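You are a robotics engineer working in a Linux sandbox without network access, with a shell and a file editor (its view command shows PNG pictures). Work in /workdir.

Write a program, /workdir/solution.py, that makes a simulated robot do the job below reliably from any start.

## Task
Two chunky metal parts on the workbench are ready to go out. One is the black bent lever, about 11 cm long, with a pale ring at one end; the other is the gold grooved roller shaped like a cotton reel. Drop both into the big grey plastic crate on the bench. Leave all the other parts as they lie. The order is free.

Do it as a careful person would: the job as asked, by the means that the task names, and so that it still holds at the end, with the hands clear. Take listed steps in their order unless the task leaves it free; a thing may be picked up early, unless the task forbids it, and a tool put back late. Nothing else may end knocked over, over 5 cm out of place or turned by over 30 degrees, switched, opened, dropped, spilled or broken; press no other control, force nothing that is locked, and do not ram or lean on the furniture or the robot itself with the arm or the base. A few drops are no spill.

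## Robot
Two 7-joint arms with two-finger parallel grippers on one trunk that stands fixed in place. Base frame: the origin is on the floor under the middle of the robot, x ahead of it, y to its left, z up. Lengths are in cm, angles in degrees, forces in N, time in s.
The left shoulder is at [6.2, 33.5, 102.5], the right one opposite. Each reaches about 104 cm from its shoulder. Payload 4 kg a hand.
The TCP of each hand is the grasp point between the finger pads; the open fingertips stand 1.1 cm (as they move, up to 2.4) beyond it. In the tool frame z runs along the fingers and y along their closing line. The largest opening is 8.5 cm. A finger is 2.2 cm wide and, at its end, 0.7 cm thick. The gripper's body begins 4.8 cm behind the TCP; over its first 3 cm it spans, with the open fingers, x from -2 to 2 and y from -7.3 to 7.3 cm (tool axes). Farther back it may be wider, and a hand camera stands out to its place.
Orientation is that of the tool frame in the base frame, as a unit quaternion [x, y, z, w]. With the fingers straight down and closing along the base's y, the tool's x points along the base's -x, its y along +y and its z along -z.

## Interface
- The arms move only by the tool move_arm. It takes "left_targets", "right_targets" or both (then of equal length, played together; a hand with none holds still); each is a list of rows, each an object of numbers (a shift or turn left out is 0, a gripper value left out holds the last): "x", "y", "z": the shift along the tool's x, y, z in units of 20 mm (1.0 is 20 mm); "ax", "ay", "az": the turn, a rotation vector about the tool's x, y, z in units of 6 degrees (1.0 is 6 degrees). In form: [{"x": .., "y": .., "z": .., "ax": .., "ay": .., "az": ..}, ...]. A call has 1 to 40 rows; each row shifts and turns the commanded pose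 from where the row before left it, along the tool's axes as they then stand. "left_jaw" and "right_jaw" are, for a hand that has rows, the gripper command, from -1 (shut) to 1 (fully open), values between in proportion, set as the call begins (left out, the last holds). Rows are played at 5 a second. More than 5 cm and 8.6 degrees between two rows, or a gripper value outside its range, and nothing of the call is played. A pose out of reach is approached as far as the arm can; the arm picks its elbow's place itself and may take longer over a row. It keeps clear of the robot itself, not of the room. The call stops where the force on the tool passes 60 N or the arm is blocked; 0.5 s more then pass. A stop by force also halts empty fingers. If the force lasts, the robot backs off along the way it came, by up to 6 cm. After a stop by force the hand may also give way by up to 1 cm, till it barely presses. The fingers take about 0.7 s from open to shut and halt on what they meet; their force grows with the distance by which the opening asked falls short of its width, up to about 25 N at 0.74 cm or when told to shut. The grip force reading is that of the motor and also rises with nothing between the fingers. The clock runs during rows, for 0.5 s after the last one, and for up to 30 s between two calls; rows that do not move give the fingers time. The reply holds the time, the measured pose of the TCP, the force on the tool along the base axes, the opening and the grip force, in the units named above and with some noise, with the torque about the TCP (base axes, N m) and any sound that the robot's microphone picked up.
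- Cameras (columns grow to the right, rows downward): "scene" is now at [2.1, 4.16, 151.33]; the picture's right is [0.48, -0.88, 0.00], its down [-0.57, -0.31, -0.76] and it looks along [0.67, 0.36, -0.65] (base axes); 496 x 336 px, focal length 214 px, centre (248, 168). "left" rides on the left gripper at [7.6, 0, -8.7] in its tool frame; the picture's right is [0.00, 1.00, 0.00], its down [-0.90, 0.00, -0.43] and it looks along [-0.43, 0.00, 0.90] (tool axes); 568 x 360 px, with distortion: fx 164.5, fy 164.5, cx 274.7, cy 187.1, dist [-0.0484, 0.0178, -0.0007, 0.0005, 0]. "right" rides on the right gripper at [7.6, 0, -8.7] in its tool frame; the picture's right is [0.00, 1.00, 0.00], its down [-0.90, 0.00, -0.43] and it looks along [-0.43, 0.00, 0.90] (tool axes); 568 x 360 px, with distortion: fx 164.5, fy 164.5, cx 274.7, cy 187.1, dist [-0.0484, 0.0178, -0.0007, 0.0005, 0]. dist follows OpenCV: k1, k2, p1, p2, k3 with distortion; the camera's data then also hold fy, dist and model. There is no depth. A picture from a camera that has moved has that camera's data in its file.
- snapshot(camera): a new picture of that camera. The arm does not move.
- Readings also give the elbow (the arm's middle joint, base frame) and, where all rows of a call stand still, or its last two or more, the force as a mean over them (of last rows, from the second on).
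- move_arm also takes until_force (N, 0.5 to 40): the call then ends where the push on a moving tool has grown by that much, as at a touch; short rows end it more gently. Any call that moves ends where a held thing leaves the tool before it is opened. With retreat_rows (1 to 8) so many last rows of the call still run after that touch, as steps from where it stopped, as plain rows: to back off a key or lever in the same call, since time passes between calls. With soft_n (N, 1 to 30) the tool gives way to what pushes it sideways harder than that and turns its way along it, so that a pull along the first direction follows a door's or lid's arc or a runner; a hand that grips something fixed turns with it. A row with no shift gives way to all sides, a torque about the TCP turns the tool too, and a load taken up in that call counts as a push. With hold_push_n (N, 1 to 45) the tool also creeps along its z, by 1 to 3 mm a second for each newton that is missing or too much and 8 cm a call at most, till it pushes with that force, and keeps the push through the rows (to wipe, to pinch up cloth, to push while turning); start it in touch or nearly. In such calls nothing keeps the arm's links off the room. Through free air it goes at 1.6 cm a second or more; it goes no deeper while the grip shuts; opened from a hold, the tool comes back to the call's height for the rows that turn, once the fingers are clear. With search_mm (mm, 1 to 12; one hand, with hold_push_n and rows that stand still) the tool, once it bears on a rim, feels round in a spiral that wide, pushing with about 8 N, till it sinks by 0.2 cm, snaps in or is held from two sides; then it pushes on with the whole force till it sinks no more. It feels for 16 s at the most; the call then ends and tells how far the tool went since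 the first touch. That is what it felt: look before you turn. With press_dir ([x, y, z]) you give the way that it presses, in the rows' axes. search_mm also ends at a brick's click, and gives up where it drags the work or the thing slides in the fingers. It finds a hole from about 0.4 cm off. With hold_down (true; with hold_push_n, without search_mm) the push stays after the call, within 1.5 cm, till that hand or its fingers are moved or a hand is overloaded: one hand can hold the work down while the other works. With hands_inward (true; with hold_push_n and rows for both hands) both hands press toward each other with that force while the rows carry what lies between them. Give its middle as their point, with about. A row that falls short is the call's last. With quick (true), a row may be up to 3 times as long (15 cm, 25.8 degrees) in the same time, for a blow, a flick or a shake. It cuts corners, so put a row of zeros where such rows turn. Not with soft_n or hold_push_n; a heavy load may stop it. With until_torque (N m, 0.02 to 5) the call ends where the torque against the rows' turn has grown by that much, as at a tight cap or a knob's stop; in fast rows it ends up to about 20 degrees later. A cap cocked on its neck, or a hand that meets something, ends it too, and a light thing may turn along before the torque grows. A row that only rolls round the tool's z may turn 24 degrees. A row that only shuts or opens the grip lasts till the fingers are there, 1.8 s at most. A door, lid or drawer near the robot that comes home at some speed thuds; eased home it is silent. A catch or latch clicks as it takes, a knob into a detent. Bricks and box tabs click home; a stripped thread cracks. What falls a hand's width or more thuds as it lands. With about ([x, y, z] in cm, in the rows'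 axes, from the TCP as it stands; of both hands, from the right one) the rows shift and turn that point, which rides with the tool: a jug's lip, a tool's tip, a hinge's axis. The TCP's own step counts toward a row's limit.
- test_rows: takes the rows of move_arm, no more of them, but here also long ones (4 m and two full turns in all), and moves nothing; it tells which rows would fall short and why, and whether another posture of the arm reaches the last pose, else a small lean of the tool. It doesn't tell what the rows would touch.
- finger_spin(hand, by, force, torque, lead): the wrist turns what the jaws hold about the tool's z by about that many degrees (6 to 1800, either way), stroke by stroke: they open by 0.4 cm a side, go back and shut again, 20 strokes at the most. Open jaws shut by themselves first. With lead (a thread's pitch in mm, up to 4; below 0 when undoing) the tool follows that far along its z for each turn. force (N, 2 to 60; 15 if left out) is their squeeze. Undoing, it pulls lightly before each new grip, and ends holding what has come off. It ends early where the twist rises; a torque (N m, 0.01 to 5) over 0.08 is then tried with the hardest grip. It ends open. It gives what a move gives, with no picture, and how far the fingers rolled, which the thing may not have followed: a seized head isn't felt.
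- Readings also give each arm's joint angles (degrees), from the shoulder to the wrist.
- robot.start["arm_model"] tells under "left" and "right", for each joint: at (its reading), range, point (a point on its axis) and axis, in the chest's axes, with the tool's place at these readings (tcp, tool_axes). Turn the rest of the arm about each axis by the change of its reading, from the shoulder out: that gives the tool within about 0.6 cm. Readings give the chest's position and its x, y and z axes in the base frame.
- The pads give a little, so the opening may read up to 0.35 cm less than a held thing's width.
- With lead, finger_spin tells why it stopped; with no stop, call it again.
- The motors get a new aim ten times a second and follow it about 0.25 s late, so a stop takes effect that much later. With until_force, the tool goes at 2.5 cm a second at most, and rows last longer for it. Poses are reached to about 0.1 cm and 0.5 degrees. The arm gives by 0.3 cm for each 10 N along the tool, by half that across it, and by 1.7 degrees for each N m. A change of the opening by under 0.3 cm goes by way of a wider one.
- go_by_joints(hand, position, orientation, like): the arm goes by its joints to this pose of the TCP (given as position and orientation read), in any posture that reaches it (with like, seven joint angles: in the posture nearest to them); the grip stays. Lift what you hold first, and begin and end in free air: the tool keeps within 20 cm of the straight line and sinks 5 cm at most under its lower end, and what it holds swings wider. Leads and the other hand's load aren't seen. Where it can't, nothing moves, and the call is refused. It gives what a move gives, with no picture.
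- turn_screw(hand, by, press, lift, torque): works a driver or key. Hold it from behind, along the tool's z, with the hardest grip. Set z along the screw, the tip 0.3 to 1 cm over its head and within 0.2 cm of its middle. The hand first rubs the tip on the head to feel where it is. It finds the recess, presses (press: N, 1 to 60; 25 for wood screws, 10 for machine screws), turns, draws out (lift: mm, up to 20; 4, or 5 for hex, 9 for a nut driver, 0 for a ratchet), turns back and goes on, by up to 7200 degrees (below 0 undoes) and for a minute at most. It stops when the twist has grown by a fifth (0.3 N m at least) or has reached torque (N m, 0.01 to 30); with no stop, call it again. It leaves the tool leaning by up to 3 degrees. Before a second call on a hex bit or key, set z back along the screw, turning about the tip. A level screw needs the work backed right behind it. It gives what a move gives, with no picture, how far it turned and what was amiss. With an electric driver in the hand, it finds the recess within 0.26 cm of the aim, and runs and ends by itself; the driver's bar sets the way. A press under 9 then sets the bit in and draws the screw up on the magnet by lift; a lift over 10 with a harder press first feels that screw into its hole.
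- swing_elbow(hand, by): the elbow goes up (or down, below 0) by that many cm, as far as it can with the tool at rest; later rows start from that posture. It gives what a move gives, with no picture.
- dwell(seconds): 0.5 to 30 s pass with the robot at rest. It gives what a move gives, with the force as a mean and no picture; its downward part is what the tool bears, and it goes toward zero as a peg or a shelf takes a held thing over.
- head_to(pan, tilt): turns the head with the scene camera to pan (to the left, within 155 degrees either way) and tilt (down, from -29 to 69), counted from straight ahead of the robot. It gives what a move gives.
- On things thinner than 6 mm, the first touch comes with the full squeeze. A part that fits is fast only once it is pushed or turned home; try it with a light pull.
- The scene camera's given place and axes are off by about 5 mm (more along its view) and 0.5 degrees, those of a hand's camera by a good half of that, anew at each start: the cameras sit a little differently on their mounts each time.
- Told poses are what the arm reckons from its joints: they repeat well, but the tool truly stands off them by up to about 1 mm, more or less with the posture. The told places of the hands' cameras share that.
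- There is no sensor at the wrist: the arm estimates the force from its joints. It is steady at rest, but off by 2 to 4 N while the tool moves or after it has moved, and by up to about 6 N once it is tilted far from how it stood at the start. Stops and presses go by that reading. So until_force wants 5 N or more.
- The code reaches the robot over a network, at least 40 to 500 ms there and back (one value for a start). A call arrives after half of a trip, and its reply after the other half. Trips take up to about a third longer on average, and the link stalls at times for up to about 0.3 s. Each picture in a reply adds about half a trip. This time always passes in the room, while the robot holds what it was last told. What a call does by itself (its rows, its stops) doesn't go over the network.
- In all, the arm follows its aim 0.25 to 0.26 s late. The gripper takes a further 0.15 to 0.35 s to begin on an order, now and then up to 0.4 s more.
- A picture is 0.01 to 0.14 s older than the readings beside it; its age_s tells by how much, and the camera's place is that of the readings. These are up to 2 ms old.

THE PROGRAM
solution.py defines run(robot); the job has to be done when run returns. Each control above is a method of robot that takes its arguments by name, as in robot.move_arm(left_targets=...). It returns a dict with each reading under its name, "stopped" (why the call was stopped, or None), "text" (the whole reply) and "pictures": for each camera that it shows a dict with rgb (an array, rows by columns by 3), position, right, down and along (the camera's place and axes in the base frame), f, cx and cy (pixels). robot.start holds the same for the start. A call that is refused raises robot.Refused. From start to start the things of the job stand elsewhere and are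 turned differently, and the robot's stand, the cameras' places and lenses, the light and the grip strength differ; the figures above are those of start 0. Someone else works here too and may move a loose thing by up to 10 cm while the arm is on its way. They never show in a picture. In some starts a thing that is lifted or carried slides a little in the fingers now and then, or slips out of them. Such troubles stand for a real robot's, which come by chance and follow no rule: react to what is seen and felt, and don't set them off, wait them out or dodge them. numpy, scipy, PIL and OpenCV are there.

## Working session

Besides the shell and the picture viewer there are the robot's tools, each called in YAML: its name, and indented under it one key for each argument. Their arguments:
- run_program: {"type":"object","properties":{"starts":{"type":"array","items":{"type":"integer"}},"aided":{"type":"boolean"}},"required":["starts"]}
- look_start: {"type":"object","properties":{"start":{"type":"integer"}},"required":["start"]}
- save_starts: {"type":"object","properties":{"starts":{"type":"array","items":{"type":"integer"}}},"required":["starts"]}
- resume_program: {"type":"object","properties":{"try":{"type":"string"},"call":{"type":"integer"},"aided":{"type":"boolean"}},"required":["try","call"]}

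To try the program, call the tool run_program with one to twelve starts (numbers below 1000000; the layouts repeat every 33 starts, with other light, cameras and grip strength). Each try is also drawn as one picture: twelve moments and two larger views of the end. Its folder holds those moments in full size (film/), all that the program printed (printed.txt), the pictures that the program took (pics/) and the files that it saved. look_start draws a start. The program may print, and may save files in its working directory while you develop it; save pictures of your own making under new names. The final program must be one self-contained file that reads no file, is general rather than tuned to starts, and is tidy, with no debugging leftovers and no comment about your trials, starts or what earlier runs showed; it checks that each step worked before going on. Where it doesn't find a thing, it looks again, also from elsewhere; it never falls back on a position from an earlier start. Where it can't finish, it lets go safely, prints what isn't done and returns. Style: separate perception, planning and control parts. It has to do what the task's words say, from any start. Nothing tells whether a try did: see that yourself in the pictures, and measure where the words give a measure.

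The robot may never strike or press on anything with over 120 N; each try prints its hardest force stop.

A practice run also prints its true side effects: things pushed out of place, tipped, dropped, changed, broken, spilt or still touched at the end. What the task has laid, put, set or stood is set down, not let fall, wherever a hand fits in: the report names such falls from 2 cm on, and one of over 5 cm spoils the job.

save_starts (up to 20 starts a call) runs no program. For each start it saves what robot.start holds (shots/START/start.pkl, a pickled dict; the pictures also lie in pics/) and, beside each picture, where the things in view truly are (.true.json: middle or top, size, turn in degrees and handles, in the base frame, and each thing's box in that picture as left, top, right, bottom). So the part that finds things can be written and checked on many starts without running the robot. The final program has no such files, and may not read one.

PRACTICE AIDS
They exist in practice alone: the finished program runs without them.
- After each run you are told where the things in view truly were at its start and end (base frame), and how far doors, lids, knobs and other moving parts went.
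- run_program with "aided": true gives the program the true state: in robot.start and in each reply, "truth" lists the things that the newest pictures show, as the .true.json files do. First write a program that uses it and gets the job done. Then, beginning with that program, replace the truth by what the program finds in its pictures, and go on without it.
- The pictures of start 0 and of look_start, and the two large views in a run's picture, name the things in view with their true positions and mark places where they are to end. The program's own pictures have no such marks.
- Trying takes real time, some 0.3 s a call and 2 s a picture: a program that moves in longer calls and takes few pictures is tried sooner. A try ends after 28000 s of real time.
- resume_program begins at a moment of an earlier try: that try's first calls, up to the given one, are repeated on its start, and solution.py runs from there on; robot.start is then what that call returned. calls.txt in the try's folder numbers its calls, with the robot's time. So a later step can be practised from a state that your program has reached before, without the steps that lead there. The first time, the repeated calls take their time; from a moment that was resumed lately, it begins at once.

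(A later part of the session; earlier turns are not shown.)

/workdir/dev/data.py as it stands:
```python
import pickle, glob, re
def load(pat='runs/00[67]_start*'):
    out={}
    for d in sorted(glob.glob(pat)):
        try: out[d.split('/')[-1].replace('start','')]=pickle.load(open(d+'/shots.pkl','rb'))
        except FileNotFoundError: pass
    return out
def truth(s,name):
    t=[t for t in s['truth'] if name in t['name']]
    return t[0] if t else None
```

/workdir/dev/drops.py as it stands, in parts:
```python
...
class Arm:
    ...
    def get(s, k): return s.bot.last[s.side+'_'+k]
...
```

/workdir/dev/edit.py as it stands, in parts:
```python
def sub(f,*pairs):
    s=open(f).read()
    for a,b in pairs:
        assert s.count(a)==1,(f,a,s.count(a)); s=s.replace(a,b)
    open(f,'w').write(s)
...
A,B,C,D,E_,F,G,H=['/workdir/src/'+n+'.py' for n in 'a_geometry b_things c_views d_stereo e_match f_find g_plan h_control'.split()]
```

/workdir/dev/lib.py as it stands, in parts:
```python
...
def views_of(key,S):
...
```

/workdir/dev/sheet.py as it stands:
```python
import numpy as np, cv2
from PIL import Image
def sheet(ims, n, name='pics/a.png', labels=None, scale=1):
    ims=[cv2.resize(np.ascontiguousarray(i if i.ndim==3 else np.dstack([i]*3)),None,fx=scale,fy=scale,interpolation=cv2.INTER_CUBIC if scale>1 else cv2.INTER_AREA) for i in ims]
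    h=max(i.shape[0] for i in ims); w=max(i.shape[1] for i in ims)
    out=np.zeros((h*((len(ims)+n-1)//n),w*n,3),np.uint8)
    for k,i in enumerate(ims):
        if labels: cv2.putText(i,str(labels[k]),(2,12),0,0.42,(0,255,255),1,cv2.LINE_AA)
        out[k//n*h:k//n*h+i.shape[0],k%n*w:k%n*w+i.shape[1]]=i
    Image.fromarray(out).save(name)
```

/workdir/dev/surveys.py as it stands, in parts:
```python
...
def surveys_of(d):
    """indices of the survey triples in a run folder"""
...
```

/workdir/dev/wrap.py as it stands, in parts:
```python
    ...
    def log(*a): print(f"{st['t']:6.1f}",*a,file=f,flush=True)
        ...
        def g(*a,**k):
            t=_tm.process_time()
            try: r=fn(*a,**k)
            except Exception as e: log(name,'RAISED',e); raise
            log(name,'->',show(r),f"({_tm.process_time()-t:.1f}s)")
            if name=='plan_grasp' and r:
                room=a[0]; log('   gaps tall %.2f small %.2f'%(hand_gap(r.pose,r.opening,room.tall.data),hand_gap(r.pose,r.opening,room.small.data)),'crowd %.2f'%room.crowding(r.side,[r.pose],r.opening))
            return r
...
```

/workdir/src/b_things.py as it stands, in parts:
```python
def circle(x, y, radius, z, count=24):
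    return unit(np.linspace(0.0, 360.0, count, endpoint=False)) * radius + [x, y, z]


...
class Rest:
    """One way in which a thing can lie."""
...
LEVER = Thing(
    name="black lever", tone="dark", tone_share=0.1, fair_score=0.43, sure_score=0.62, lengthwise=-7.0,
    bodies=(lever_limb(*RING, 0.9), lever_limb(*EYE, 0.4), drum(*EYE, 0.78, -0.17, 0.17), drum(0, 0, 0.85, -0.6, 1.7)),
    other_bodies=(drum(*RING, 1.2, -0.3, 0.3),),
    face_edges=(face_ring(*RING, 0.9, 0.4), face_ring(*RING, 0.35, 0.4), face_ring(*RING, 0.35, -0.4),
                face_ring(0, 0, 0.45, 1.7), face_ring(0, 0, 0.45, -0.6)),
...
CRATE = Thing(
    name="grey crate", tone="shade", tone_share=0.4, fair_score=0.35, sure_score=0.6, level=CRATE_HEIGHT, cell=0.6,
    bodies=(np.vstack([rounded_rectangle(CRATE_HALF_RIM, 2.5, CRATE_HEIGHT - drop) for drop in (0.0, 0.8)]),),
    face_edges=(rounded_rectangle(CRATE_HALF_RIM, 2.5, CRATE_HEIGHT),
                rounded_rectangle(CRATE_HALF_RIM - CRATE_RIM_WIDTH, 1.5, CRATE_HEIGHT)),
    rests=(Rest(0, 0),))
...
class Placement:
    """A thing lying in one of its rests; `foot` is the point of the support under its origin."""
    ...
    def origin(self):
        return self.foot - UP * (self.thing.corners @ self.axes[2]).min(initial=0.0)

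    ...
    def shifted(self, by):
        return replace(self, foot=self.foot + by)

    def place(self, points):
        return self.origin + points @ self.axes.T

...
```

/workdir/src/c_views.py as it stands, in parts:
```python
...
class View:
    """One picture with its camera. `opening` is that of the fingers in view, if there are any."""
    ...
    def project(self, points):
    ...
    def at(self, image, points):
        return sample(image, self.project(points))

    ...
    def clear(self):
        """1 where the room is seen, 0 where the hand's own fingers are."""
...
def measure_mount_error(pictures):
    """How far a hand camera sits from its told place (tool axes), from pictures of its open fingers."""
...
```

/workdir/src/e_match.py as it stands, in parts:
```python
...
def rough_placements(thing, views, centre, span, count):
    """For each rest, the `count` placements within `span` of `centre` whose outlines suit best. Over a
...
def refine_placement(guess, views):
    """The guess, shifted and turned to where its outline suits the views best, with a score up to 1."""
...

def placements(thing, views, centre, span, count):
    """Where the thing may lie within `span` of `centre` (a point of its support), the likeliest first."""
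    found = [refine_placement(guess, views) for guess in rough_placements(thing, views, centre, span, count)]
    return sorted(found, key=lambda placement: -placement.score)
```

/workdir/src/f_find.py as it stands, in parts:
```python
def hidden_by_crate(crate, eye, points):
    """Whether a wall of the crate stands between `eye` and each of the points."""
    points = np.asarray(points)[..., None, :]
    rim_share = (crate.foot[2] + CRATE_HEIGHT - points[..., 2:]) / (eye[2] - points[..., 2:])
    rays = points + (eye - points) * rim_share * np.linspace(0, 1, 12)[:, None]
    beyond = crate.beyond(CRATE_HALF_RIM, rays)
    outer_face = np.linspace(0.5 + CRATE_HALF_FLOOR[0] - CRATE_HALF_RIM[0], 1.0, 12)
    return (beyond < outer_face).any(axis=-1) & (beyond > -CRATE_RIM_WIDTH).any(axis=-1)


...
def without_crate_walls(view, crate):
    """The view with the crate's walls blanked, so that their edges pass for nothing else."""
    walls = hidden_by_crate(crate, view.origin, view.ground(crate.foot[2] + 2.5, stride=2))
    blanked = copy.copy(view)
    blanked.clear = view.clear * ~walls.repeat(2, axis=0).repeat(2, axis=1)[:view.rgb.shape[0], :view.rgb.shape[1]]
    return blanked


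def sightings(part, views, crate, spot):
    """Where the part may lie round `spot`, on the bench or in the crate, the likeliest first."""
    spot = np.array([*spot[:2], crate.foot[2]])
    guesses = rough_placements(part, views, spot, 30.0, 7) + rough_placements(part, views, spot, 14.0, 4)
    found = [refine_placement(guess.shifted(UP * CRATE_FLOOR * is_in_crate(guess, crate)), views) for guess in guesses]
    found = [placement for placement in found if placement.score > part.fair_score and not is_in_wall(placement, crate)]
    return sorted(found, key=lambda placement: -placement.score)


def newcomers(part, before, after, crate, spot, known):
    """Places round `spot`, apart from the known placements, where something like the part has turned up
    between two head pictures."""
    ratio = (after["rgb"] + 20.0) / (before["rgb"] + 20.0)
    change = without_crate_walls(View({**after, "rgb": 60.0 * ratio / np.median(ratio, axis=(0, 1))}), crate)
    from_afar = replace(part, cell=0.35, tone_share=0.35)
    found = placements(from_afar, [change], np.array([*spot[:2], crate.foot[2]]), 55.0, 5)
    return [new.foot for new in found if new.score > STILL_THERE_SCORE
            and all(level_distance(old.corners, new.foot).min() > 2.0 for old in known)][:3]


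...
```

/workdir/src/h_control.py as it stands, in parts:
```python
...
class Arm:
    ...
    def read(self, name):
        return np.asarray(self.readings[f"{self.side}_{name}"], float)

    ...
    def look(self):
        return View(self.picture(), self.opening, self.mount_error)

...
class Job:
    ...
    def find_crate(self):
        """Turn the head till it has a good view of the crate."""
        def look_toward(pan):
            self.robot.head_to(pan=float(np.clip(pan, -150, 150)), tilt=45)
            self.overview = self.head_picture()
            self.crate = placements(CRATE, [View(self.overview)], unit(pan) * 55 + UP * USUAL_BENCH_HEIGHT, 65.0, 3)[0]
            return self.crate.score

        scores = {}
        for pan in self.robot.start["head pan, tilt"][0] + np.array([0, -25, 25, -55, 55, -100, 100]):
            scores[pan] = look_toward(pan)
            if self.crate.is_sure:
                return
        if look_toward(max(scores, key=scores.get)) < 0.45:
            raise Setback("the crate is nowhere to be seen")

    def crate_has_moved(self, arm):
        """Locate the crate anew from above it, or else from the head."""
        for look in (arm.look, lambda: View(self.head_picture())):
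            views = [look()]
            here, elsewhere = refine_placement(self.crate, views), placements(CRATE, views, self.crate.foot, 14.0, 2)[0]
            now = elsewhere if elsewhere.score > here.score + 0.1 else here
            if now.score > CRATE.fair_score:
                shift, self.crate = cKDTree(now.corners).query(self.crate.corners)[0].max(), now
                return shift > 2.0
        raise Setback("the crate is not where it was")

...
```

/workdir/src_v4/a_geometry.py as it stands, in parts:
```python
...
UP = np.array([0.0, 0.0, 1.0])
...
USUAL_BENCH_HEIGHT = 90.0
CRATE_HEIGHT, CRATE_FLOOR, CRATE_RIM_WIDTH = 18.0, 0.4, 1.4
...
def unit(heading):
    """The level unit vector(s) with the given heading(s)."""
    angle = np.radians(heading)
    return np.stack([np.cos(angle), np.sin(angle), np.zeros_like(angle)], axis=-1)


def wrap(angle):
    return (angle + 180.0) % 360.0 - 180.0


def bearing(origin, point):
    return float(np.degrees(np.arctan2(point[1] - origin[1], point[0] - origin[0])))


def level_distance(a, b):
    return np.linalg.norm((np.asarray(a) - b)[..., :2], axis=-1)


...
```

View /tmp/last022.png

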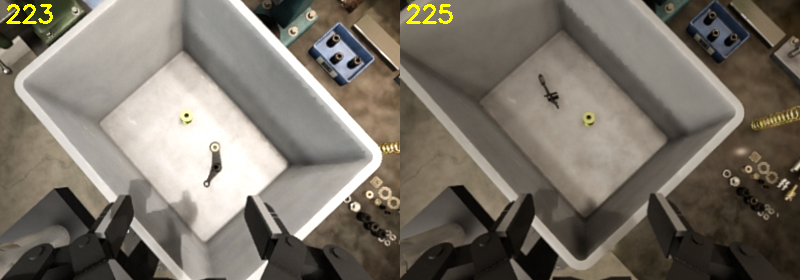

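```bash
cd /workdir && cat dev/lib.py; cat dev/edit.py; cat > dev/crate225.py <<'EOF'
from lib import *
import pickle
sh=[s for s in pickle.load(open('/workdir/runs/022_start225/shots.pkl','rb')) if s['cam']=='scene']
tiles=[]
for s in (sh[0],sh[3]):
    p=s['pic']; v=View(p); print(p['position'],p['f'],p['cx'],p['cy'],p['along'],p.get('dist'))
    im=cv2.resize(np.ascontiguousarray(p['rgb'][...,::-1]),None,fx=4,fy=4,interpolation=cv2.INTER_CUBIC)
    tr=Placement(CRATE,CRATE.rests[0],np.array([59,29,90.]),90)
    for pl,c in((tr,(0,255,0)),(refine_placement(tr,[v]),(0,0,255))):
        print(pl.foot,pl.score)
        for loop in CRATE.face_edges:
            for q in v.project(pl.place(loop)): cv2.circle(im,tuple(np.rint((q+.5)*4).astype(int)),1,c,-1)
    c=((v.project(tr.place(np.array([[0,0,14.]]))))[0]*4).astype(int)
    x0=max(c[0]-350,0); y0=max(c[1]-260,0)
    tiles.append(im[y0:y0+520,x0:x0+700])
cv2.imwrite('/tmp/c225.png',np.hstack(tiles))
EOF
python dev/crate225.py; for d in runs/01[5-9]* runs/02*; do [ -f $d/log.txt ] && echo $d $(grep -c head_to $d/log.txt) $(grep -m3 "refine <grey" $d/log.txt | sed 's/.* s0/0/;s/>//' | sort -r | tr '\n' ' '); done
```

```text
import glob, sys
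sys.path.insert(0,'/workdir/dev')
from sheet import sheet
from data import load, truth
import pickle, time
for _f in sorted(glob.glob('/workdir/src/*.py')): exec(compile(open(_f).read(),_f,'exec'))
_M={}
def views_of(key,S):
    out=[]
    for s in S:
        c=s['cam']
        if c=='scene': s['view']=View(s['pic']); continue
        if (key,c) not in _M:
            P=[t['pic'] for t in S if t['cam']==c and t['last'][c+'_opening']>8.4][:4]
            if not P: P=[pickle.load(open(f"shots/{key.split('_')[1]}/start.pkl",'rb'))['pictures'][c]]
            _M[key,c]=measure_mount_error(P)
        s['view']=View(s['pic'],s['last'][c+'_opening'],_M[key,c])
    return S
def draw(p,v,im=None):
    im=np.array(v.rgb,np.uint8) if im is None else im
    z=p.foot[2]+p.thing.level
    pts,_,t=outline(p,v.origin,z)
    for q,tt in zip(v.project(np.column_stack([pts.real,pts.imag,np.full(len(pts),z)])),t):
        cv2.circle(im,(int(round(q[0])),int(round(q[1]))),0,(255,0,0) if tt else (0,255,0),-1)
    return im
def err(p,t):
    return float(level_distance(p.place(np.array([.58,.73,.42]) if p.thing is LEVER else np.zeros(3)),t['centre'])) if t else 99.
def true_crate(S):
    t=[t for t in (truth(s,'spares box') for s in S) if t][0]
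    return Placement(CRATE,CRATE.rests[0],np.array([*t['top'][:2],90.]),t['yaw'])
def turn_about_z(a): return Rotation.from_euler("z", a, degrees=True).as_matrix()
from PIL import Image
def topdown(P,marks=(),lo=(20,-70),hi=(130,70),k=3,zmax=25,zmin=90.6):
    im=np.full((int((hi[0]-lo[0])*k),int((hi[1]-lo[1])*k),3),255,np.uint8)
    px=lambda p:(int((hi[1]-p[1])*k),int((hi[0]-p[0])*k))
    for x in range(lo[0],hi[0]+1,10): cv2.line(im,px((x,lo[1])),px((x,hi[1])),(225,)*3); cv2.putText(im,str(x),px((x,hi[1])),0,.3,(0,0,0))
    for y in range(lo[1],hi[1]+1,10): cv2.line(im,px((lo[0],y)),px((hi[0],y)),(225,)*3); cv2.putText(im,str(y),px((lo[0]+1,y)),0,.3,(0,0,0))
    P=P[P[:,2]>zmin]; P=P[np.argsort(P[:,2])]
    if len(P):
      col=cv2.applyColorMap(np.clip((P[:,2]-90)/zmax*255,0,255).astype(np.uint8)[:,None],cv2.COLORMAP_JET)[:,0,::-1]
      for p,c in zip(P,col): cv2.circle(im,px(p),1,tuple(int(v) for v in c),-1)
    for m in marks: cv2.circle(im,px(m),1,(0,0,0),1)
    return im
def sub(f,*pairs):
    s=open(f).read()
    for a,b in pairs:
        assert s.count(a)==1,(f,a,s.count(a)); s=s.replace(a,b)
    open(f,'w').write(s)
def between(f,a,b):
    s=open(f).read(); i=s.index(a); return s[i:s.index(b,i)]
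A,B,C,D,E_,F,G,H=['/workdir/src/'+n+'.py' for n in 'a_geometry b_things c_views d_stereo e_match f_find g_plan h_control'.split()]
[  2.23   3.02 150.64] 191.2 248.0 168.0 [ 0.6605  0.2547 -0.7063] None
[59. 29. 90.] 0.0
[60.8  28.79 90.  ] 0.49403678295697256
[  1.37  -4.67 150.64] 191.2 248.0 168.0 [ 0.588  -0.3943 -0.7063] None
[59. 29. 90.] 0.0
[60.68 29.33 90.  ] 0.5170806087779928
runs/015_start3 1 0.73 0.47 0.45
runs/016_start3 1 0.74 0.47 0.45
runs/017_start3 1 0.74 0.47 0.45
runs/018_start3 1 0.74 0.47 0.45
runs/019_start169 1 0.74 0.55 0.47
runs/019_start171 1 0.78 0.53 0.44
runs/019_start172 1 0.73 0.53 0.49
runs/019_start174 1 0.80 0.49 0.33
runs/019_start175 1 0.68 0.57 0.50
runs/019_start176 1 0.69 0.56 0.49
runs/019_start177 1 0.78 0.61 0.53
runs/019_start179 1 0.76 0.55 0.50
runs/019_start180 1 0.81 0.51 0.43
runs/019_start182 1 0.66 0.46 0.45
runs/019_start183 1 0.76 0.51 0.48
runs/019_start184 1 0.78 0.51 0.44
runs/020_start1011 1 0.65 0.50 0.46
runs/020_start1012 1 0.77 0.45 0.41
runs/020_start1013 1 0.79 0.60 0.49
runs/020_start1014 1 0.75 0.57 0.52
runs/020_start1016 1 0.74 0.47 0.47
runs/020_start1017 1 0.66 0.60 0.52
runs/020_start1018 1 0.71 0.59 0.46
runs/020_start1019 1 0.74 0.55 0.51
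runs/020_start1022 1 0.77 0.44 0.41
runs/020_start997 1 0.75 0.57 0.47
runs/021_start171 1 0.78 0.52 0.43
runs/021_start172 1 0.73 0.53 0.49
runs/021_start177 1 0.78 0.61 0.54
runs/021_start179 1 0.76 0.55 0.51
runs/022_start198 1 0.73 0.59 0.46
runs/022_start206 2 0.58 0.49 0.48
runs/022_start219 3 0.57 0.53 0.39
runs/022_start220 1 0.71 0.42 0.40
runs/022_start221 1 0.79 0.58 0.49
runs/022_start222 1 0.73 0.55 0.49
runs/022_start223 1 0.76 0.54 0.42
runs/022_start224 3 0.58 0.45 0.35
runs/022_start225 8 0.50 0.45 0.40
runs/022_start226 1 0.76 0.60 0.52
runs/022_start227 1 0.73 0.56 0.53
runs/022_start230 1 0.68 0.47 0.31
```

View /tmp/c225.png

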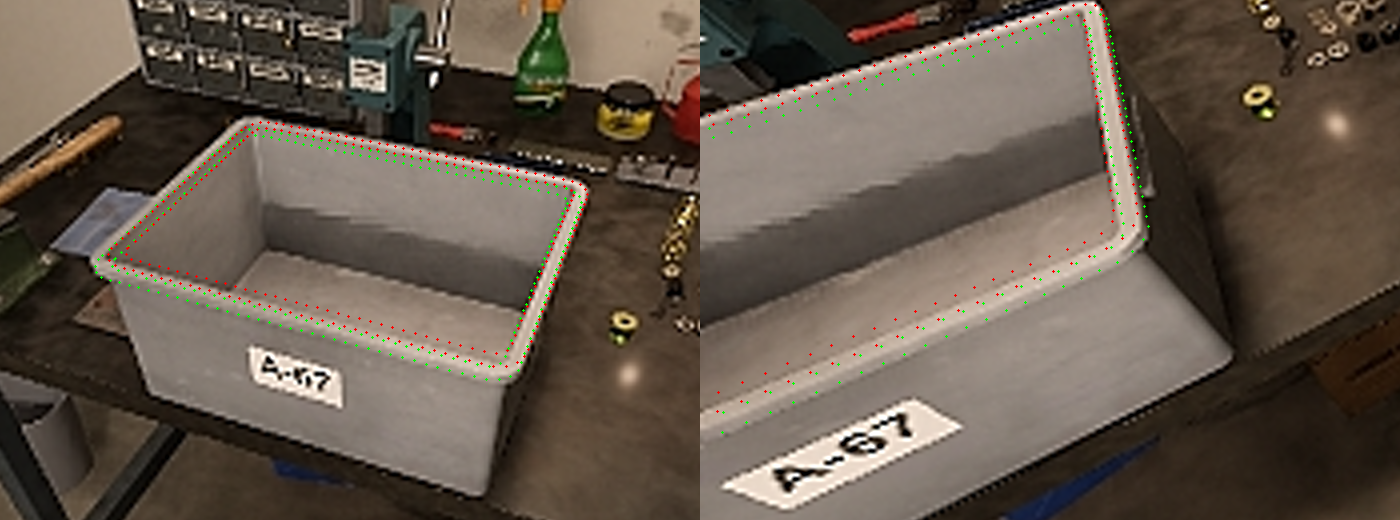

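```bash
cd /workdir && cat dev/data.py; f=$(ls runs/022_start225/pics/*scene.json | head -2 | tail -1); echo $f; cat $f; ls runs/022_start225/pics | head -12; ls shots/3; ls shots/3/pics; python - <<'EOF'
import json,glob
f=glob.glob('/workdir/shots/3/**/*scene.true.json',recursive=True)[0]; print(open(f).read()[:700])
EOF
ls runs | wc -l; df -h /workdir | tail -1
```

```text
import pickle, glob, re
def load(pat='runs/00[67]_start*'):
    out={}
    for d in sorted(glob.glob(pat)):
        try: out[d.split('/')[-1].replace('start','')]=pickle.load(open(d+'/shots.pkl','rb'))
        except FileNotFoundError: pass
    return out
def truth(s,name):
    t=[t for t in s['truth'] if name in t['name']]
    return t[0] if t else None
runs/022_start225/pics/012_scene.json
{"position": [2.23, 3.02, 150.64], "right": [0.3597, -0.9331, 0.0], "down": [-0.659, -0.2541, -0.7079], "along": [0.6605, 0.2547, -0.7063], "f": 191.2, "cx": 248.0, "cy": 168.0, "age_s": 0.112}000_left.json
000_left.png
000_right.json
000_right.png
000_scene.json
000_scene.png
002_left.json
002_left.png
005_left.json
005_left.png
007_right.json
007_right.png
pics
start.pkl
000_left.json
000_left.png
000_left.true.json
000_right.json
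000_right.png
000_right.true.json
000_scene.json
000_scene.png
000_scene.true.json
{"time_s": 0.0, "things": [{"name": "bell crank lever", "centre": [72.1, -7.1, 91.1], "size": [3.6, 10.6, 2.8], "yaw": -90.0, "tilt": 15, "foot_top_z": [89.1, 93.0], "box": [350, 121, 363, 139]}, {"name": "spares box", "top": [49.0, 24.0, 90.4], "size": [36.5, 26.5], "yaw": -90.0}, {"name": "grooved roller", "centre": [85.1, 6.2, 91.0], "size": [2.7, 2.7, 2.1], "yaw": 27.0, "tilt": 0, "foot_top_z": [90.0, 92.1]}, {"name": "grey tote", "centre": [49.0, 24.0, 99.0], "size": [40.0, 30.0, 18.0], "yaw": -90.0, "tilt": 0, "foot_top_z": [90.0, 108.0], "box": [182, 65, 338, 191]}]}
112
/dev/vda        252G  7.2G   74G   9% /
```

```bash
cd /workdir && cat > dev/heads.py <<'EOF'
from lib import *
import json,re
def crate_truth(n):
    for f in glob.glob(f'/workdir/shots/{n%33}/pics/*.true.json'):
        for t in json.load(open(f))['things']:
            if t['name']=='grey tote': return Placement(CRATE,CRATE.rests[0],np.array([*t['centre'][:2],90.]),t['yaw'])
            if t['name']=='spares box': return Placement(CRATE,CRATE.rests[0],np.array([*t['top'][:2],90.]),t['yaw'])
def heads():
    seen=set()
    for d in sorted(glob.glob('/workdir/runs/*_start*'),reverse=True):
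        n=int(re.search(r'start(\d+)',d).group(1))
        if n in seen: continue
        for f in sorted(glob.glob(d+'/pics/*_scene.json'))[1:2]:
            p=json.load(open(f))
            if abs(p['along'][2]+.707)>.02 or int(f.split('/')[-1][:3])>20: continue
            p['rgb']=np.array(Image.open(f[:-4]+'png').convert('RGB')); p['position']=np.array(p['position']); seen.add(n)
            yield n,p,crate_truth(n)
def is_right(p,t): return level_distance(p.foot,t.foot)<3.5 and abs(wrap(2*(p.yaw-t.yaw)))<10
if __name__=='__main__':
  for n,p,t in heads():
    v=View(p); pan=bearing((0,0),p['along'])
    t0=time.time()
    guesses=rough_placements(CRATE,[v],unit(pan)*55+UP*90,65.,3)
    out=[]
    for dz in (-2,-1,0,1,2):
        fs=[refine_placement(g.shifted((v.origin-g.foot-UP*18)*dz/(v.origin[2]-108)),[v]) for g in guesses]
        r=[f for f in fs if is_right(f,t)]; w=[f for f in fs if not is_right(f,t)]
        out.append((max([f.score for f in r],default=0),max([f.score for f in w],default=0),level_distance(r[0].foot,t.foot) if r else 9))
    out=np.array(out); print(n,'right',out[:,0].round(2),'wrong %.2f -> %.2f'%(out[2,1],out[:,1].max()),'err %.1f -> %.1f'%(out[2,2],out[out[:,0].argmax(),2]),'rough',[(round(float(g.score),2),int(is_right(g,t))) for g in guesses[:2]])
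EOF
python dev/heads.py
```

```text
230 right [0.57 0.75 0.68 0.46 0.  ] wrong 0.47 -> 0.47 err 1.3 -> 0.2 rough [(0.76, 1), (0.48, 0)]
227 right [0.43 0.51 0.73 0.67 0.46] wrong 0.56 -> 0.56 err 0.5 -> 0.5 rough [(0.67, 1), (0.57, 0)]
226 right [0.   0.52 0.76 0.73 0.59] wrong 0.60 -> 0.60 err 0.9 -> 0.9 rough [(0.66, 1), (0.56, 0)]
225 right [0.   0.42 0.49 0.73 0.73] wrong 0.45 -> 0.56 err 1.8 -> 1.4 rough [(0.48, 0), (0.45, 1)]
224 right [0.   0.48 0.58 0.75 0.61] wrong 0.45 -> 0.57 err 2.4 -> 0.7 rough [(0.52, 1), (0.47, 0)]
223 right [0.55 0.73 0.76 0.54 0.46] wrong 0.54 -> 0.56 err 0.8 -> 0.8 rough [(0.7, 1), (0.46, 0)]
222 right [0.   0.5  0.73 0.72 0.59] wrong 0.55 -> 0.58 err 1.0 -> 1.0 rough [(0.7, 1), (0.56, 0)]
221 right [0.46 0.57 0.79 0.65 0.47] wrong 0.58 -> 0.58 err 0.9 -> 0.9 rough [(0.69, 1), (0.58, 0)]
220 right [0.45 0.68 0.71 0.55 0.47] wrong 0.42 -> 0.57 err 0.6 -> 0.6 rough [(0.71, 1), (0.51, 0)]
219 right [0.   0.42 0.57 0.74 0.68] wrong 0.53 -> 0.55 err 1.9 -> 0.5 rough [(0.52, 0), (0.52, 1)]
206 right [0.69 0.81 0.58 0.48 0.41] wrong 0.49 -> 0.56 err 0.8 -> 0.3 rough [(0.72, 1), (0.54, 0)]
198 right [0.45 0.51 0.73 0.71 0.5 ] wrong 0.59 -> 0.59 err 0.7 -> 0.7 rough [(0.69, 1), (0.62, 0)]
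179 right [0.5  0.71 0.76 0.55 0.  ] wrong 0.55 -> 0.60 err 1.0 -> 1.0 rough [(0.75, 1), (0.62, 0)]
177 right [0.45 0.59 0.77 0.68 0.49] wrong 0.61 -> 0.61 err 0.8 -> 0.8 rough [(0.73, 1), (0.6, 0)]
172 right [0.47 0.68 0.73 0.61 0.48] wrong 0.53 -> 0.53 err 0.4 -> 0.4 rough [(0.75, 1), (0.56, 0)]
171 right [0.49 0.68 0.78 0.55 0.  ] wrong 0.53 -> 0.61 err 0.7 -> 0.7 rough [(0.68, 1), (0.47, 0)]
997 right [0.   0.53 0.75 0.71 0.53] wrong 0.57 -> 0.57 err 1.3 -> 1.3 rough [(0.67, 1), (0.55, 0)]
1022 right [0.46 0.6  0.77 0.61 0.47] wrong 0.45 -> 0.58 err 0.6 -> 0.6 rough [(0.69, 1), (0.51, 0)]
1019 right [0.46 0.72 0.73 0.55 0.  ] wrong 0.55 -> 0.59 err 0.4 -> 0.4 rough [(0.72, 1), (0.6, 0)]
1018 right [0.   0.51 0.71 0.73 0.5 ] wrong 0.59 -> 0.59 err 1.5 -> 0.1 rough [(0.6, 1), (0.56, 0)]
1017 right [0.7  0.76 0.65 0.   0.  ] wrong 0.60 -> 0.60 err 1.2 -> 0.6 rough [(0.74, 1), (0.58, 0)]
1016 right [0.   0.   0.75 0.77 0.62] wrong 0.47 -> 0.57 err 2.1 -> 0.6 rough [(0.63, 1), (0.48, 0)]
1014 right [0.   0.7  0.75 0.58 0.48] wrong 0.57 -> 0.57 err 0.7 -> 0.7 rough [(0.73, 1), (0.55, 0)]
1013 right [0.   0.59 0.79 0.69 0.48] wrong 0.60 -> 0.60 err 1.5 -> 1.5 rough [(0.71, 1), (0.57, 0)]
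1012 right [0.5  0.74 0.77 0.56 0.48] wrong 0.45 -> 0.59 err 0.5 -> 0.5 rough [(0.75, 1), (0.51, 0)]
1011 right [0.62 0.77 0.65 0.48 0.47] wrong 0.50 -> 0.58 err 0.8 -> 1.1 rough [(0.74, 1), (0.6, 0)]
184 right [0.46 0.65 0.78 0.65 0.46] wrong 0.52 -> 0.62 err 0.4 -> 0.4 rough [(0.74, 1), (0.58, 0)]
183 right [0.55 0.77 0.76 0.56 0.44] wrong 0.51 -> 0.58 err 1.2 -> 0.2 rough [(0.75, 1), (0.6, 0)]
182 right [0.   0.54 0.66 0.75 0.57] wrong 0.46 -> 0.57 err 1.4 -> 0.3 rough [(0.62, 1), (0.55, 0)]
180 right [0.48 0.69 0.81 0.6  0.45] wrong 0.50 -> 0.60 err 0.9 -> 0.9 rough [(0.72, 1), (0.53, 0)]
176 right [0.58 0.75 0.69 0.49 0.  ] wrong 0.56 -> 0.56 err 1.1 -> 0.8 rough [(0.74, 1), (0.57, 0)]
175 right [0.   0.47 0.68 0.69 0.53] wrong 0.57 -> 0.57 err 1.1 -> 0.6 rough [(0.64, 1), (0.56, 0)]
174 right [0.51 0.7  0.8  0.56 0.5 ] wrong 0.49 -> 0.49 err 0.6 -> 0.6 rough [(0.76, 1), (0.51, 0)]
169 right [0.54 0.69 0.74 0.64 0.  ] wrong 0.55 -> 0.59 err 0.5 -> 0.5 rough [(0.77, 1), (0.55, 0)]
8 right [0.49 0.69 0.78 0.64 0.54] wrong 0.54 -> 0.56 err 0.9 -> 0.9 rough [(0.72, 1), (0.54, 0)]
7 right [0.55 0.71 0.74 0.51 0.  ] wrong 0.48 -> 0.58 err 0.8 -> 0.8 rough [(0.75, 1), (0.59, 0)]
5 right [0.42 0.57 0.74 0.68 0.54] wrong 0.58 -> 0.58 err 0.6 -> 0.6 rough [(0.73, 1), (0.57, 0)]
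3 right [0.   0.46 0.73 0.76 0.53] wrong 0.47 -> 0.58 err 0.7 -> 0.6 rough [(0.66, 1), (0.55, 0)]
13 right [0.   0.48 0.69 0.75 0.67] wrong 0.57 -> 0.59 err 0.5 -> 1.6 rough [(0.65, 1), (0.56, 0)]
1 right [0.44 0.56 0.74 0.69 0.51] wrong 0.58 -> 0.59 err 0.8 -> 0.8 rough [(0.68, 1), (0.6, 0)]
0 right [0.49 0.56 0.78 0.71 0.5 ] wrong 0.61 -> 0.61 err 0.2 -> 0.2 rough [(0.76, 1), (0.62, 0)]
9 right [0.41 0.52 0.77 0.71 0.5 ] wrong 0.48 -> 0.53 err 0.7 -> 0.7 rough [(0.7, 1), (0.5, 0)]
6 right [0.52 0.74 0.76 0.54 0.  ] wrong 0.47 -> 0.51 err 1.0 -> 1.0 rough [(0.73, 1), (0.47, 0)]
4 right [0.   0.52 0.71 0.72 0.53] wrong 0.47 -> 0.59 err 0.6 -> 1.0 rough [(0.65, 1), (0.47, 0)]
17 right [0.51 0.75 0.72 0.54 0.48] wrong 0.45 -> 0.55 err 0.3 -> 1.1 rough [(0.74, 1), (0.49, 0)]
11 right [0.53 0.7  0.66 0.46 0.  ] wrong 0.56 -> 0.56 err 1.1 -> 0.1 rough [(0.72, 1), (0.54, 0)]
163 right [0.5  0.72 0.72 0.53 0.  ] wrong 0.58 -> 0.58 err 0.8 -> 0.8 rough [(0.7, 1), (0.56, 0)]
162 right [0.5  0.65 0.77 0.61 0.  ] wrong 0.48 -> 0.59 err 0.4 -> 0.4 rough [(0.73, 1), (0.57, 0)]
157 right [0.   0.5  0.71 0.72 0.58] wrong 0.47 -> 0.56 err 0.7 -> 1.1 rough [(0.63, 1), (0.44, 0)]
152 right [0.   0.5  0.6  0.79 0.67] wrong 0.56 -> 0.60 err 1.3 -> 0.3 rough [(0.59, 1), (0.53, 0)]
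148 right [0.   0.46 0.61 0.74 0.68] wrong 0.54 -> 0.58 err 1.9 -> 0.5 rough [(0.59, 1), (0.55, 0)]
145 right [0.53 0.7  0.79 0.65 0.51] wrong 0.53 -> 0.57 err 0.9 -> 0.9 rough [(0.75, 1), (0.58, 0)]
140 right [0.63 0.82 0.77 0.61 0.48] wrong 0.58 -> 0.58 err 1.6 -> 1.0 rough [(0.72, 1), (0.55, 0)]
137 right [0.48 0.53 0.72 0.7  0.52] wrong 0.57 -> 0.57 err 0.1 -> 0.1 rough [(0.71, 1), (0.6, 0)]
135 right [0.43 0.55 0.77 0.67 0.49] wrong 0.46 -> 0.58 err 0.9 -> 0.9 rough [(0.75, 1), (0.52, 0)]
134 right [0.41 0.55 0.74 0.7  0.55] wrong 0.59 -> 0.59 err 1.0 -> 1.0 rough [(0.73, 1), (0.62, 0)]
133 right [0.42 0.5  0.74 0.72 0.52] wrong 0.58 -> 0.59 err 0.2 -> 0.2 rough [(0.65, 1), (0.6, 0)]
132 right [0.56 0.74 0.69 0.48 0.  ] wrong 0.45 -> 0.58 err 0.9 -> 1.3 rough [(0.7, 1), (0.56, 0)]
16 right [0.5  0.62 0.77 0.67 0.51] wrong 0.58 -> 0.58 err 1.3 -> 1.3 rough [(0.73, 1), (0.57, 0)]
66 right [0.55 0.72 0.69 0.43 0.  ] wrong 0.45 -> 0.58 err 1.0 -> 0.3 rough [(0.74, 1), (0.58, 0)]
119 right [0.52 0.59 0.78 0.71 0.5 ] wrong 0.60 -> 0.60 err 0.7 -> 0.7 rough [(0.71, 1), (0.59, 0)]
115 right [0.   0.71 0.75 0.64 0.5 ] wrong 0.57 -> 0.57 err 0.9 -> 0.9 rough [(0.75, 1), (0.55, 0)]
112 right [0.   0.54 0.75 0.72 0.56] wrong 0.57 -> 0.57 err 0.8 -> 0.8 rough [(0.68, 1), (0.54, 0)]
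108 right [0.51 0.71 0.78 0.57 0.5 ] wrong 0.49 -> 0.49 err 0.5 -> 0.5 rough [(0.76, 1), (0.5, 0)]
107 right [0.5  0.69 0.77 0.56 0.  ] wrong 0.54 -> 0.56 err 0.9 -> 0.9 rough [(0.66, 1), (0.51, 0)]
102 right [0.44 0.56 0.78 0.63 0.47] wrong 0.42 -> 0.60 err 0.3 -> 0.3 rough [(0.75, 1), (0.5, 0)]
100 right [0.   0.52 0.64 0.77 0.59] wrong 0.59 -> 0.59 err 0.6 -> 0.8 rough [(0.63, 1), (0.56, 0)]
71 right [0.   0.5  0.68 0.77 0.57] wrong 0.56 -> 0.58 err 1.3 -> 0.7 rough [(0.62, 1), (0.56, 0)]
31 right [0.   0.52 0.71 0.76 0.6 ] wrong 0.46 -> 0.59 err 0.8 -> 0.9 rough [(0.61, 1), (0.46, 0)]
25 right [0.   0.49 0.71 0.73 0.53] wrong 0.49 -> 0.59 err 1.2 -> 0.5 rough [(0.59, 1), (0.45, 0)]
2 right [0.4  0.5  0.74 0.72 0.61] wrong 0.60 -> 0.60 err 0.5 -> 0.5 rough [(0.67, 1), (0.59, 0)]
```

```bash
cd /workdir && cp -r src src_v5 && cat > /tmp/e.py <<'EOF'
import sys; sys.path.insert(0,'/workdir/dev')
from edit import *
sub(F,('def hidden_by_crate(crate, eye, points):','''def locate_crate(view, centre, span):
    """The crate within `span` of `centre`. It may look a little nearer or farther than the told camera has it."""
    trials = [guess.shifted(share * (view.origin - guess.foot - UP * CRATE_HEIGHT))
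              for guess in rough_placements(CRATE, [view], centre, span, 4) for share in np.linspace(-0.06, 0.06, 9)]
    best = max((refine_placement(trial, [view]) for trial in trials), key=lambda placement: placement.score)
    return best.shifted(UP * (centre[2] - best.foot[2]))


def hidden_by_crate(crate, eye, points):'''),
('''    found = placements(from_afar, [change], np.array([*spot[:2], crate.foot[2]]), 55.0, 5)
''','''    guesses = rough_placements(from_afar, [change], np.array([*spot[:2], crate.foot[2]]), 55.0, 5)
    found = sorted((refine_placement(guess, [change]) for guess in guesses), key=lambda placement: -placement.score)
'''))
s=open(E_).read(); open(E_,'w').write(s[:s.index('def placements(thing')])
sub(H,('placements(CRATE, [View(self.overview)], unit(pan) * 55 + UP * USUAL_BENCH_HEIGHT, 65.0, 3)[0]','locate_crate(View(self.overview), unit(pan) * 55 + UP * USUAL_BENCH_HEIGHT, 65.0)'),
('''            views = [look()]
            here, elsewhere = refine_placement(self.crate, views), placements(CRATE, views, self.crate.foot, 14.0, 2)[0]
''','''            view = look()
            here, elsewhere = refine_placement(self.crate, [view]), locate_crate(view, self.crate.foot, 14.0)
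'''),("key=scores.get)) < 0.45","key=scores.get)) < 0.5"))
sub(B,('fair_score=0.35, sure_score=0.6,','fair_score=0.35, sure_score=0.66,'))
EOF
python /tmp/e.py; tail -5 src/e_match.py; cat > dev/heads2.py <<'EOF'
from heads import *
R=[]
for n,p,t in heads():
    t0=time.process_time(); c=locate_crate(View(p),unit(bearing((0,0),p['along']))*55+UP*90,65.)
    R.append((c.score,level_distance(c.foot,t.foot),abs(wrap(2*(c.yaw-t.yaw)))/2,time.process_time()-t0))
R=np.array(R); print(len(R),R.min(0).round(2),R.mean(0).round(2),R.max(0).round(2))
# hand views over the crate
R=[]
for d in sorted(glob.glob('/workdir/runs/02[0-2]_start*')):
    try: S=pickle.load(open(d+'/shots.pkl','rb'))
    except Exception: continue
    n=int(d.split('start')[-1]); t=crate_truth(n); L=open(d+'/log.txt').read().split('\n'); me={}
    for c in('left','right'): me[c]=measure_mount_error([s['pic'] for s in S if s['cam']==c][:2])
    for l in L:
        if ' snap ' in l: k=int(l.split()[2])
        if 'crate_has_moved' in l:
            s=S[k]; c=s['cam']
            if c=='scene': print(n,'head fallback'); s=S[k-1]; c=s['cam']
            v=View(s['pic'],s['last'][c+'_opening'],me[c]); t0=time.process_time()
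            h,e=refine_placement(t,[v]),locate_crate(v,t.foot,14.)
            R.append((h.score,e.score-h.score,level_distance(e.foot,t.foot),time.process_time()-t0))
            if not is_right(e,t) or e.score>h.score+.1: print(n,np.round(R[-1],2))
R=np.array(R); print(len(R),R.min(0).round(2),R.mean(0).round(2),R.max(0).round(2))
EOF
python dev/heads2.py; cat dev/surveys.py
```

```text
        (x, y, yaw), score = climb(agreement, [0, 0, 0], [step, step, turn], rounds=2)
        guess = replace(guess, foot=guess.foot + [x, y, 0], yaw=guess.yaw + yaw, score=score)
    return guess


71 [0.71 0.06 0.   1.01] [0.76 0.64 0.38 1.33] [0.84 1.62 1.62 1.62]
33 [ 0.37 -0.01  0.    0.66] [0.54 0.01 0.2  0.75] [0.7  0.05 0.59 0.83]
exec(open('dev/lib.py').read())
import re
def surveys_of(d):
    """indices of the survey triples in a run folder"""
    out=[];cur=None
    for l in open(d+'/log.txt'):
        if 'plan_survey -> [' in l: cur=[]
        m=re.search(r'snap (\d+) (left|right)',l)
        if m and cur is not None:
            cur.append(int(m[1]))
            if len(cur)==3: out.append(cur); cur=None
    return out
if __name__=='__main__':
    R={}
    for d in sorted(glob.glob('runs/009*')+glob.glob('runs/010*')):
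        n=int(d.split('start')[1]); S=views_of(d,pickle.load(open(d+'/shots.pkl','rb')))
        import json
        T=json.load(open(glob.glob(f'shots/{n%33}/pics/*scene*.true.json')[0])); T=T if isinstance(T,list) else T['things']
        crate=true_crate([dict(truth=T)])
        for a,b,c in surveys_of(d):
            V=[without_crate_walls(S[j]['view'],crate) for j in (b,a,c)]
            P,bold=stereo_points(V,90.); R[d,b]=(P[bold],crate.foot,crate.yaw,V[0].origin)
    pickle.dump(R,open('dev/close.pkl','wb')); print(len(R))
```

```bash
cd /workdir && cat > dev/l225.py <<'EOF'
from heads import *
from surveys import surveys_of
d='runs/022_start225'; S=views_of(d,pickle.load(open(d+'/shots.pkl','rb'))); crate=crate_truth(225)
t=Placement(LEVER,LEVER.rests[2],np.array([68.7,7.47,90.06]),18.)
tiles=[]
for a,b,c in surveys_of(d)[1:7]:
    V=[without_crate_walls(S[j]['view'],crate) for j in (b,a,c)]
    r=refine_placement(t,V); print(V[0].origin.round(),round(r.score,2),[round(refine_placement(t,[v]).score,2) for v in V],[round(float(v.at(v.clear,t.corners).mean()),2) for v in V])
    v=V[0]; q=v.project(t.origin).astype(int); im=np.pad(v.rgb*(0.6+0.4*v.clear[...,None]),((60,60),(60,60),(0,0)))[q[1]+10:q[1]+110,q[0]+10:q[0]+110]
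    tiles.append(cv2.resize((255*(im/255)**.6).astype(np.uint8),None,fx=3.3,fy=3.3,interpolation=cv2.INTER_CUBIC))
Image.fromarray(np.vstack([np.hstack(tiles[:3]),np.hstack(tiles[3:])])).save('/tmp/l225.png')
EOF
python dev/l225.py
```

```text
[ 54.   2. 122.] 0.44 [0.66, 0.41, 0.35] [1.0, 1.0, 1.0]
[ 61.  19. 122.] 0.02 [0.0, 0.12, 0.01] [0.0, 0.0, 0.0]
[ 65.  -9. 122.] 0.49 [0.49, 0.54, 0.44] [1.0, 1.0, 1.0]
[ 72.  11. 128.] 0.59 [0.0, 0.74, 0.11] [0.0, 1.0, 0.11]
[ 49.  -6. 122.] 0.33 [0.27, 0.33, 0.35] [1.0, 1.0, 1.0]
[ 67.  -4. 122.] 0.45 [0.53, 0.56, 0.44] [1.0, 1.0, 1.0]
```

View /tmp/l225.png

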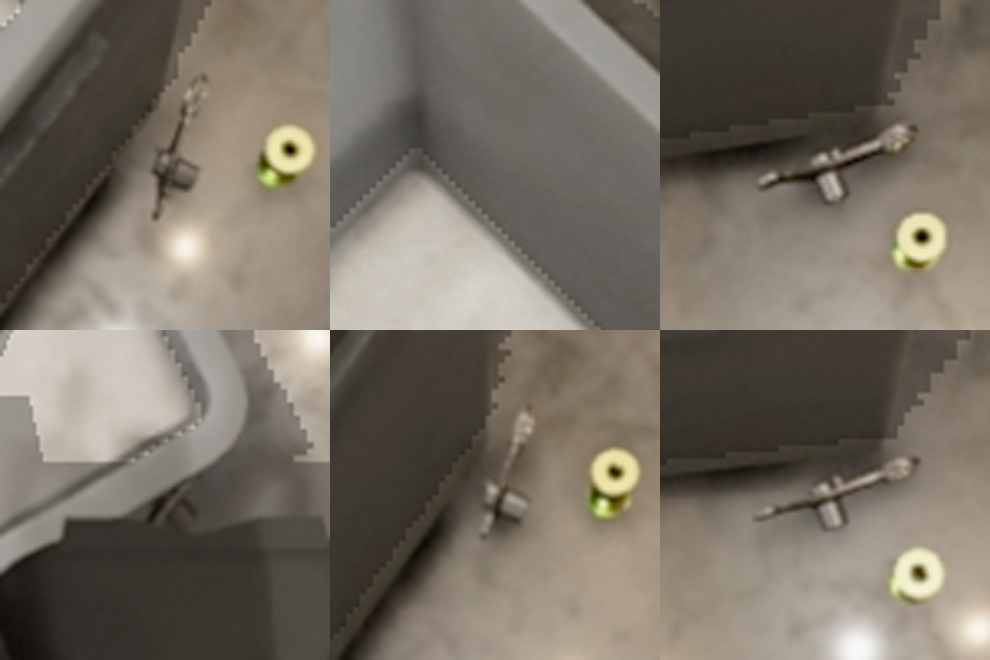

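```bash
cd /workdir && cat > dev/l225.py <<'EOF'
from heads import *
from surveys import surveys_of
d='runs/022_start225'; S=views_of(d,pickle.load(open(d+'/shots.pkl','rb'))); crate=crate_truth(225)
t=Placement(LEVER,LEVER.rests[2],np.array([68.7,7.47,90.06]),18.)
sh=lambda p:f"({p.foot[0]:.1f},{p.foot[1]:.1f} y{p.yaw:.0f} r{p.rest.roll} {p.score:.2f})"
for k in (1,3,5,6):
    a,b,c=surveys_of(d)[k]
    V=[without_crate_walls(S[j]['view'],crate) for j in (b,a,c)]
    spot=np.array([68.15,7.68,90.06])
    print(k,'sightings',[sh(p) for p in sightings(LEVER,V,crate,spot)])
    for span,n in((14,4),(5,2)):
        G=rough_placements(LEVER,V,spot,span,n)
        print('  ',span,[sh(g)+'->'+sh(refine_placement(g,V)) for g in G if level_distance(g.foot,t.foot)<2])
    best=[]
    for roll in (90,96,102,108,114):
        for pitch in (6,12,18):
            best.append((round(refine_placement(replace(t,rest=Rest(roll,pitch)),V).score,2),roll,pitch))
    print('  ',sorted(best)[::-1][:4])
EOF
python dev/l225.py; grep -v "move_arm\|snap\|swing\|go_by" runs/022_start225/log.txt | cut -c1-220 | sed -n 91,112p
```

```text
1 sightings []
   14 ['(68.0,7.7 y351 r102 0.29)->(67.7,7.9 y358 r102 0.23)', '(68.0,8.1 y179 r-137 0.31)->(67.9,8.0 y176 r-137 0.29)']
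   5 ['(67.2,8.3 y14 r74 0.24)->(67.1,8.5 y7 r74 0.20)', '(67.2,6.7 y28 r74 0.23)->(67.2,6.7 y27 r74 0.24)', '(68.0,7.7 y351 r102 0.26)->(67.7,7.9 y358 r102 0.23)', '(68.0,8.1 y179 r-137 0.29)->(67.9,8.0 y176 r-137 0.29)']
   [(0.44, 108, 12), (0.44, 102, 12), (0.4, 114, 18), (0.4, 114, 12)]
3 sightings []
   14 ['(69.0,6.9 y14 r-15 0.27)->(68.8,6.9 y13 r-15 0.28)', '(67.2,8.5 y14 r74 0.28)->(67.2,8.6 y12 r74 0.25)', '(69.4,6.1 y28 r74 0.28)->(68.6,6.5 y18 r74 0.33)', '(66.8,7.1 y28 r74 0.27)->(67.0,7.7 y18 r74 0.25)', '(67.4,7.3 y7 r102 0.36)->(67.3,7.5 y12 r102 0.37)', '(67.2,7.3 y193 r-137 0.37)->(67.2,7.3 y193 r-137 0.38)', '(69.2,6.9 y179 r-137 0.31)->(68.9,7.1 y185 r-137 0.33)']
   5 ['(69.0,6.9 y14 r-15 0.27)->(68.8,6.9 y13 r-15 0.28)', '(67.2,8.5 y14 r74 0.28)->(67.2,8.6 y12 r74 0.25)', '(69.4,6.1 y28 r74 0.27)->(68.6,6.5 y18 r74 0.33)', '(67.4,7.3 y7 r102 0.35)->(67.3,7.5 y12 r102 0.37)', '(67.2,7.3 y193 r-137 0.36)->(67.2,7.3 y193 r-137 0.38)', '(69.2,6.9 y179 r-137 0.31)->(68.9,7.1 y185 r-137 0.33)']
   [(0.52, 102, 18), (0.49, 108, 18), (0.49, 102, 12), (0.48, 96, 12)]
5 sightings []
   14 ['(69.8,6.3 y21 r-15 0.29)->(69.6,6.3 y20 r-15 0.27)', '(68.6,6.3 y21 r74 0.25)->(68.1,6.8 y14 r74 0.28)', '(67.4,7.3 y7 r102 0.29)->(67.4,7.4 y3 r102 0.28)', '(67.8,7.5 y172 r-137 0.30)->(67.8,7.6 y171 r-137 0.30)']
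   5 ['(69.8,6.3 y21 r-15 0.28)->(69.6,6.3 y20 r-15 0.27)', '(68.6,6.3 y21 r74 0.24)->(68.1,6.8 y14 r74 0.28)', '(67.4,7.3 y7 r102 0.28)->(67.4,7.4 y3 r102 0.28)', '(67.8,7.5 y172 r-137 0.29)->(67.8,7.6 y171 r-137 0.30)']
   [(0.36, 108, 18), (0.33, 102, 18), (0.33, 102, 12), (0.32, 114, 18)]
6 sightings ['(68.6,7.4 y18 r102 0.45)']
   14 ['(69.6,6.3 y21 r-15 0.30)->(69.4,6.5 y18 r-15 0.31)', '(68.8,7.5 y7 r74 0.32)->(68.6,7.4 y8 r74 0.35)', '(67.6,7.3 y7 r102 0.30)->(67.6,7.2 y7 r102 0.31)', '(67.4,7.3 y193 r-137 0.33)->(67.3,7.3 y192 r-137 0.34)', '(67.4,8.7 y179 r-137 0.31)->(67.2,8.6 y179 r-137 0.28)', '(69.4,7.5 y165 r-137 0.31)->(69.2,7.4 y169 r-137 0.36)', '(69.0,6.1 y186 r-163 0.28)->(68.9,6.1 y186 r-163 0.32)']
   5 ['(69.6,6.3 y21 r-15 0.28)->(69.4,6.5 y18 r-15 0.31)', '(68.2,7.5 y7 r74 0.31)->(68.6,7.4 y8 r74 0.34)', '(67.6,7.3 y7 r102 0.30)->(67.6,7.2 y7 r102 0.31)', '(67.4,7.3 y193 r-137 0.32)->(67.3,7.3 y192 r-137 0.34)', '(67.4,8.7 y179 r-137 0.30)->(67.2,8.6 y179 r-137 0.28)', '(69.0,6.1 y186 r-163 0.27)->(68.9,6.1 y186 r-163 0.32)']
   [(0.48, 96, 12), (0.46, 96, 6), (0.46, 90, 6), (0.45, 102, 12)]
 180.4 plan_survey -> [right, [<[48.3, 4.5, 116.8] h8 l28>, <[54.2, 5.4, 116.8] h8 l28>, <[53.4, 11.3, 116.8] h8 l28>]] (0.1s)
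 191.7 sightings -> [<black lever [68.7, 7.45, 90.06] yaw 18 r102 s0.80>, <black lever [68.7, 7.45, 90.06] yaw 18 r102 s0.80>, <black lever [68.43, 7.09, 90.06] yaw 23 r74 s0.49>] (2.7s)
 191.7 find -> <black lever [68.7, 7.45, 90.06] yaw 18 r102 s0.80> (32.2s)
 191.7 plan_grasp -> <right <[67.6, 5.9, 92.4] h50 l51> w3.32> (1.4s)
 191.7    gaps tall 0.76 small 1.84 crowd 11.45
 204.3    refine <black lever [68.74, 7.49, 90.06] yaw 18 r102 s0.45>
 204.3 check_place -> [0.04, 0.04, 0.0] (0.0s)
 211.1 touch_down -> -0.11 (0.0s)
 211.1    refine <black lever [68.81, 7.5, 90.06] yaw 18 r102 s0.51>
 211.1 check_place -> [0.07, 0.01, 0.0] (0.0s)
 214.5 pick -> None (0.1s)
 214.5 plan_release -> <[58.8, 35.4, 93.0] h73 l40> (0.4s)
 214.5 plan_carry -> [<[51.1, -7.4, 115.9] h55 l49>, <[54.5, 21.6, 115.9] h73 l40>] (0.0s)
 218.1    refine <grey crate [59.06, 29.17, 90.06] yaw 90 r0 s0.64>
 218.1    refine <grey crate [59.06, 29.2, 90.06] yaw 90 r0 s0.64>
 218.1    refine <grey crate [54.05, 34.15, 90.06] yaw 0 r0 s0.38>
 218.1 crate_has_moved -> False (0.2s)
 218.1 carry -> <[58.8, 35.4, 93.0] h73 l40> (0.6s)
 224.5 touch_down -> 1.66 (0.0s)
 227.1 put -> None (0.6s)
 227.1 plan_survey -> [right, [<[54.7, 16.7, 110.6] h78 l36>, <[56.0, 22.5, 110.6] h78 l36>, <[61.8, 21.3, 110.6] h78 l36>]] (0.1s)
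 234.7 sightings -> [<black lever [58.72, 36.25, 90.46] yaw 76 r102 s0.86>, <black lever [58.72, 36.25, 90.46] yaw 76 r102 s0.86>, <black lever [58.84, 36.06, 90.46] yaw 71 r74 s0.55>] (2.5s)
```

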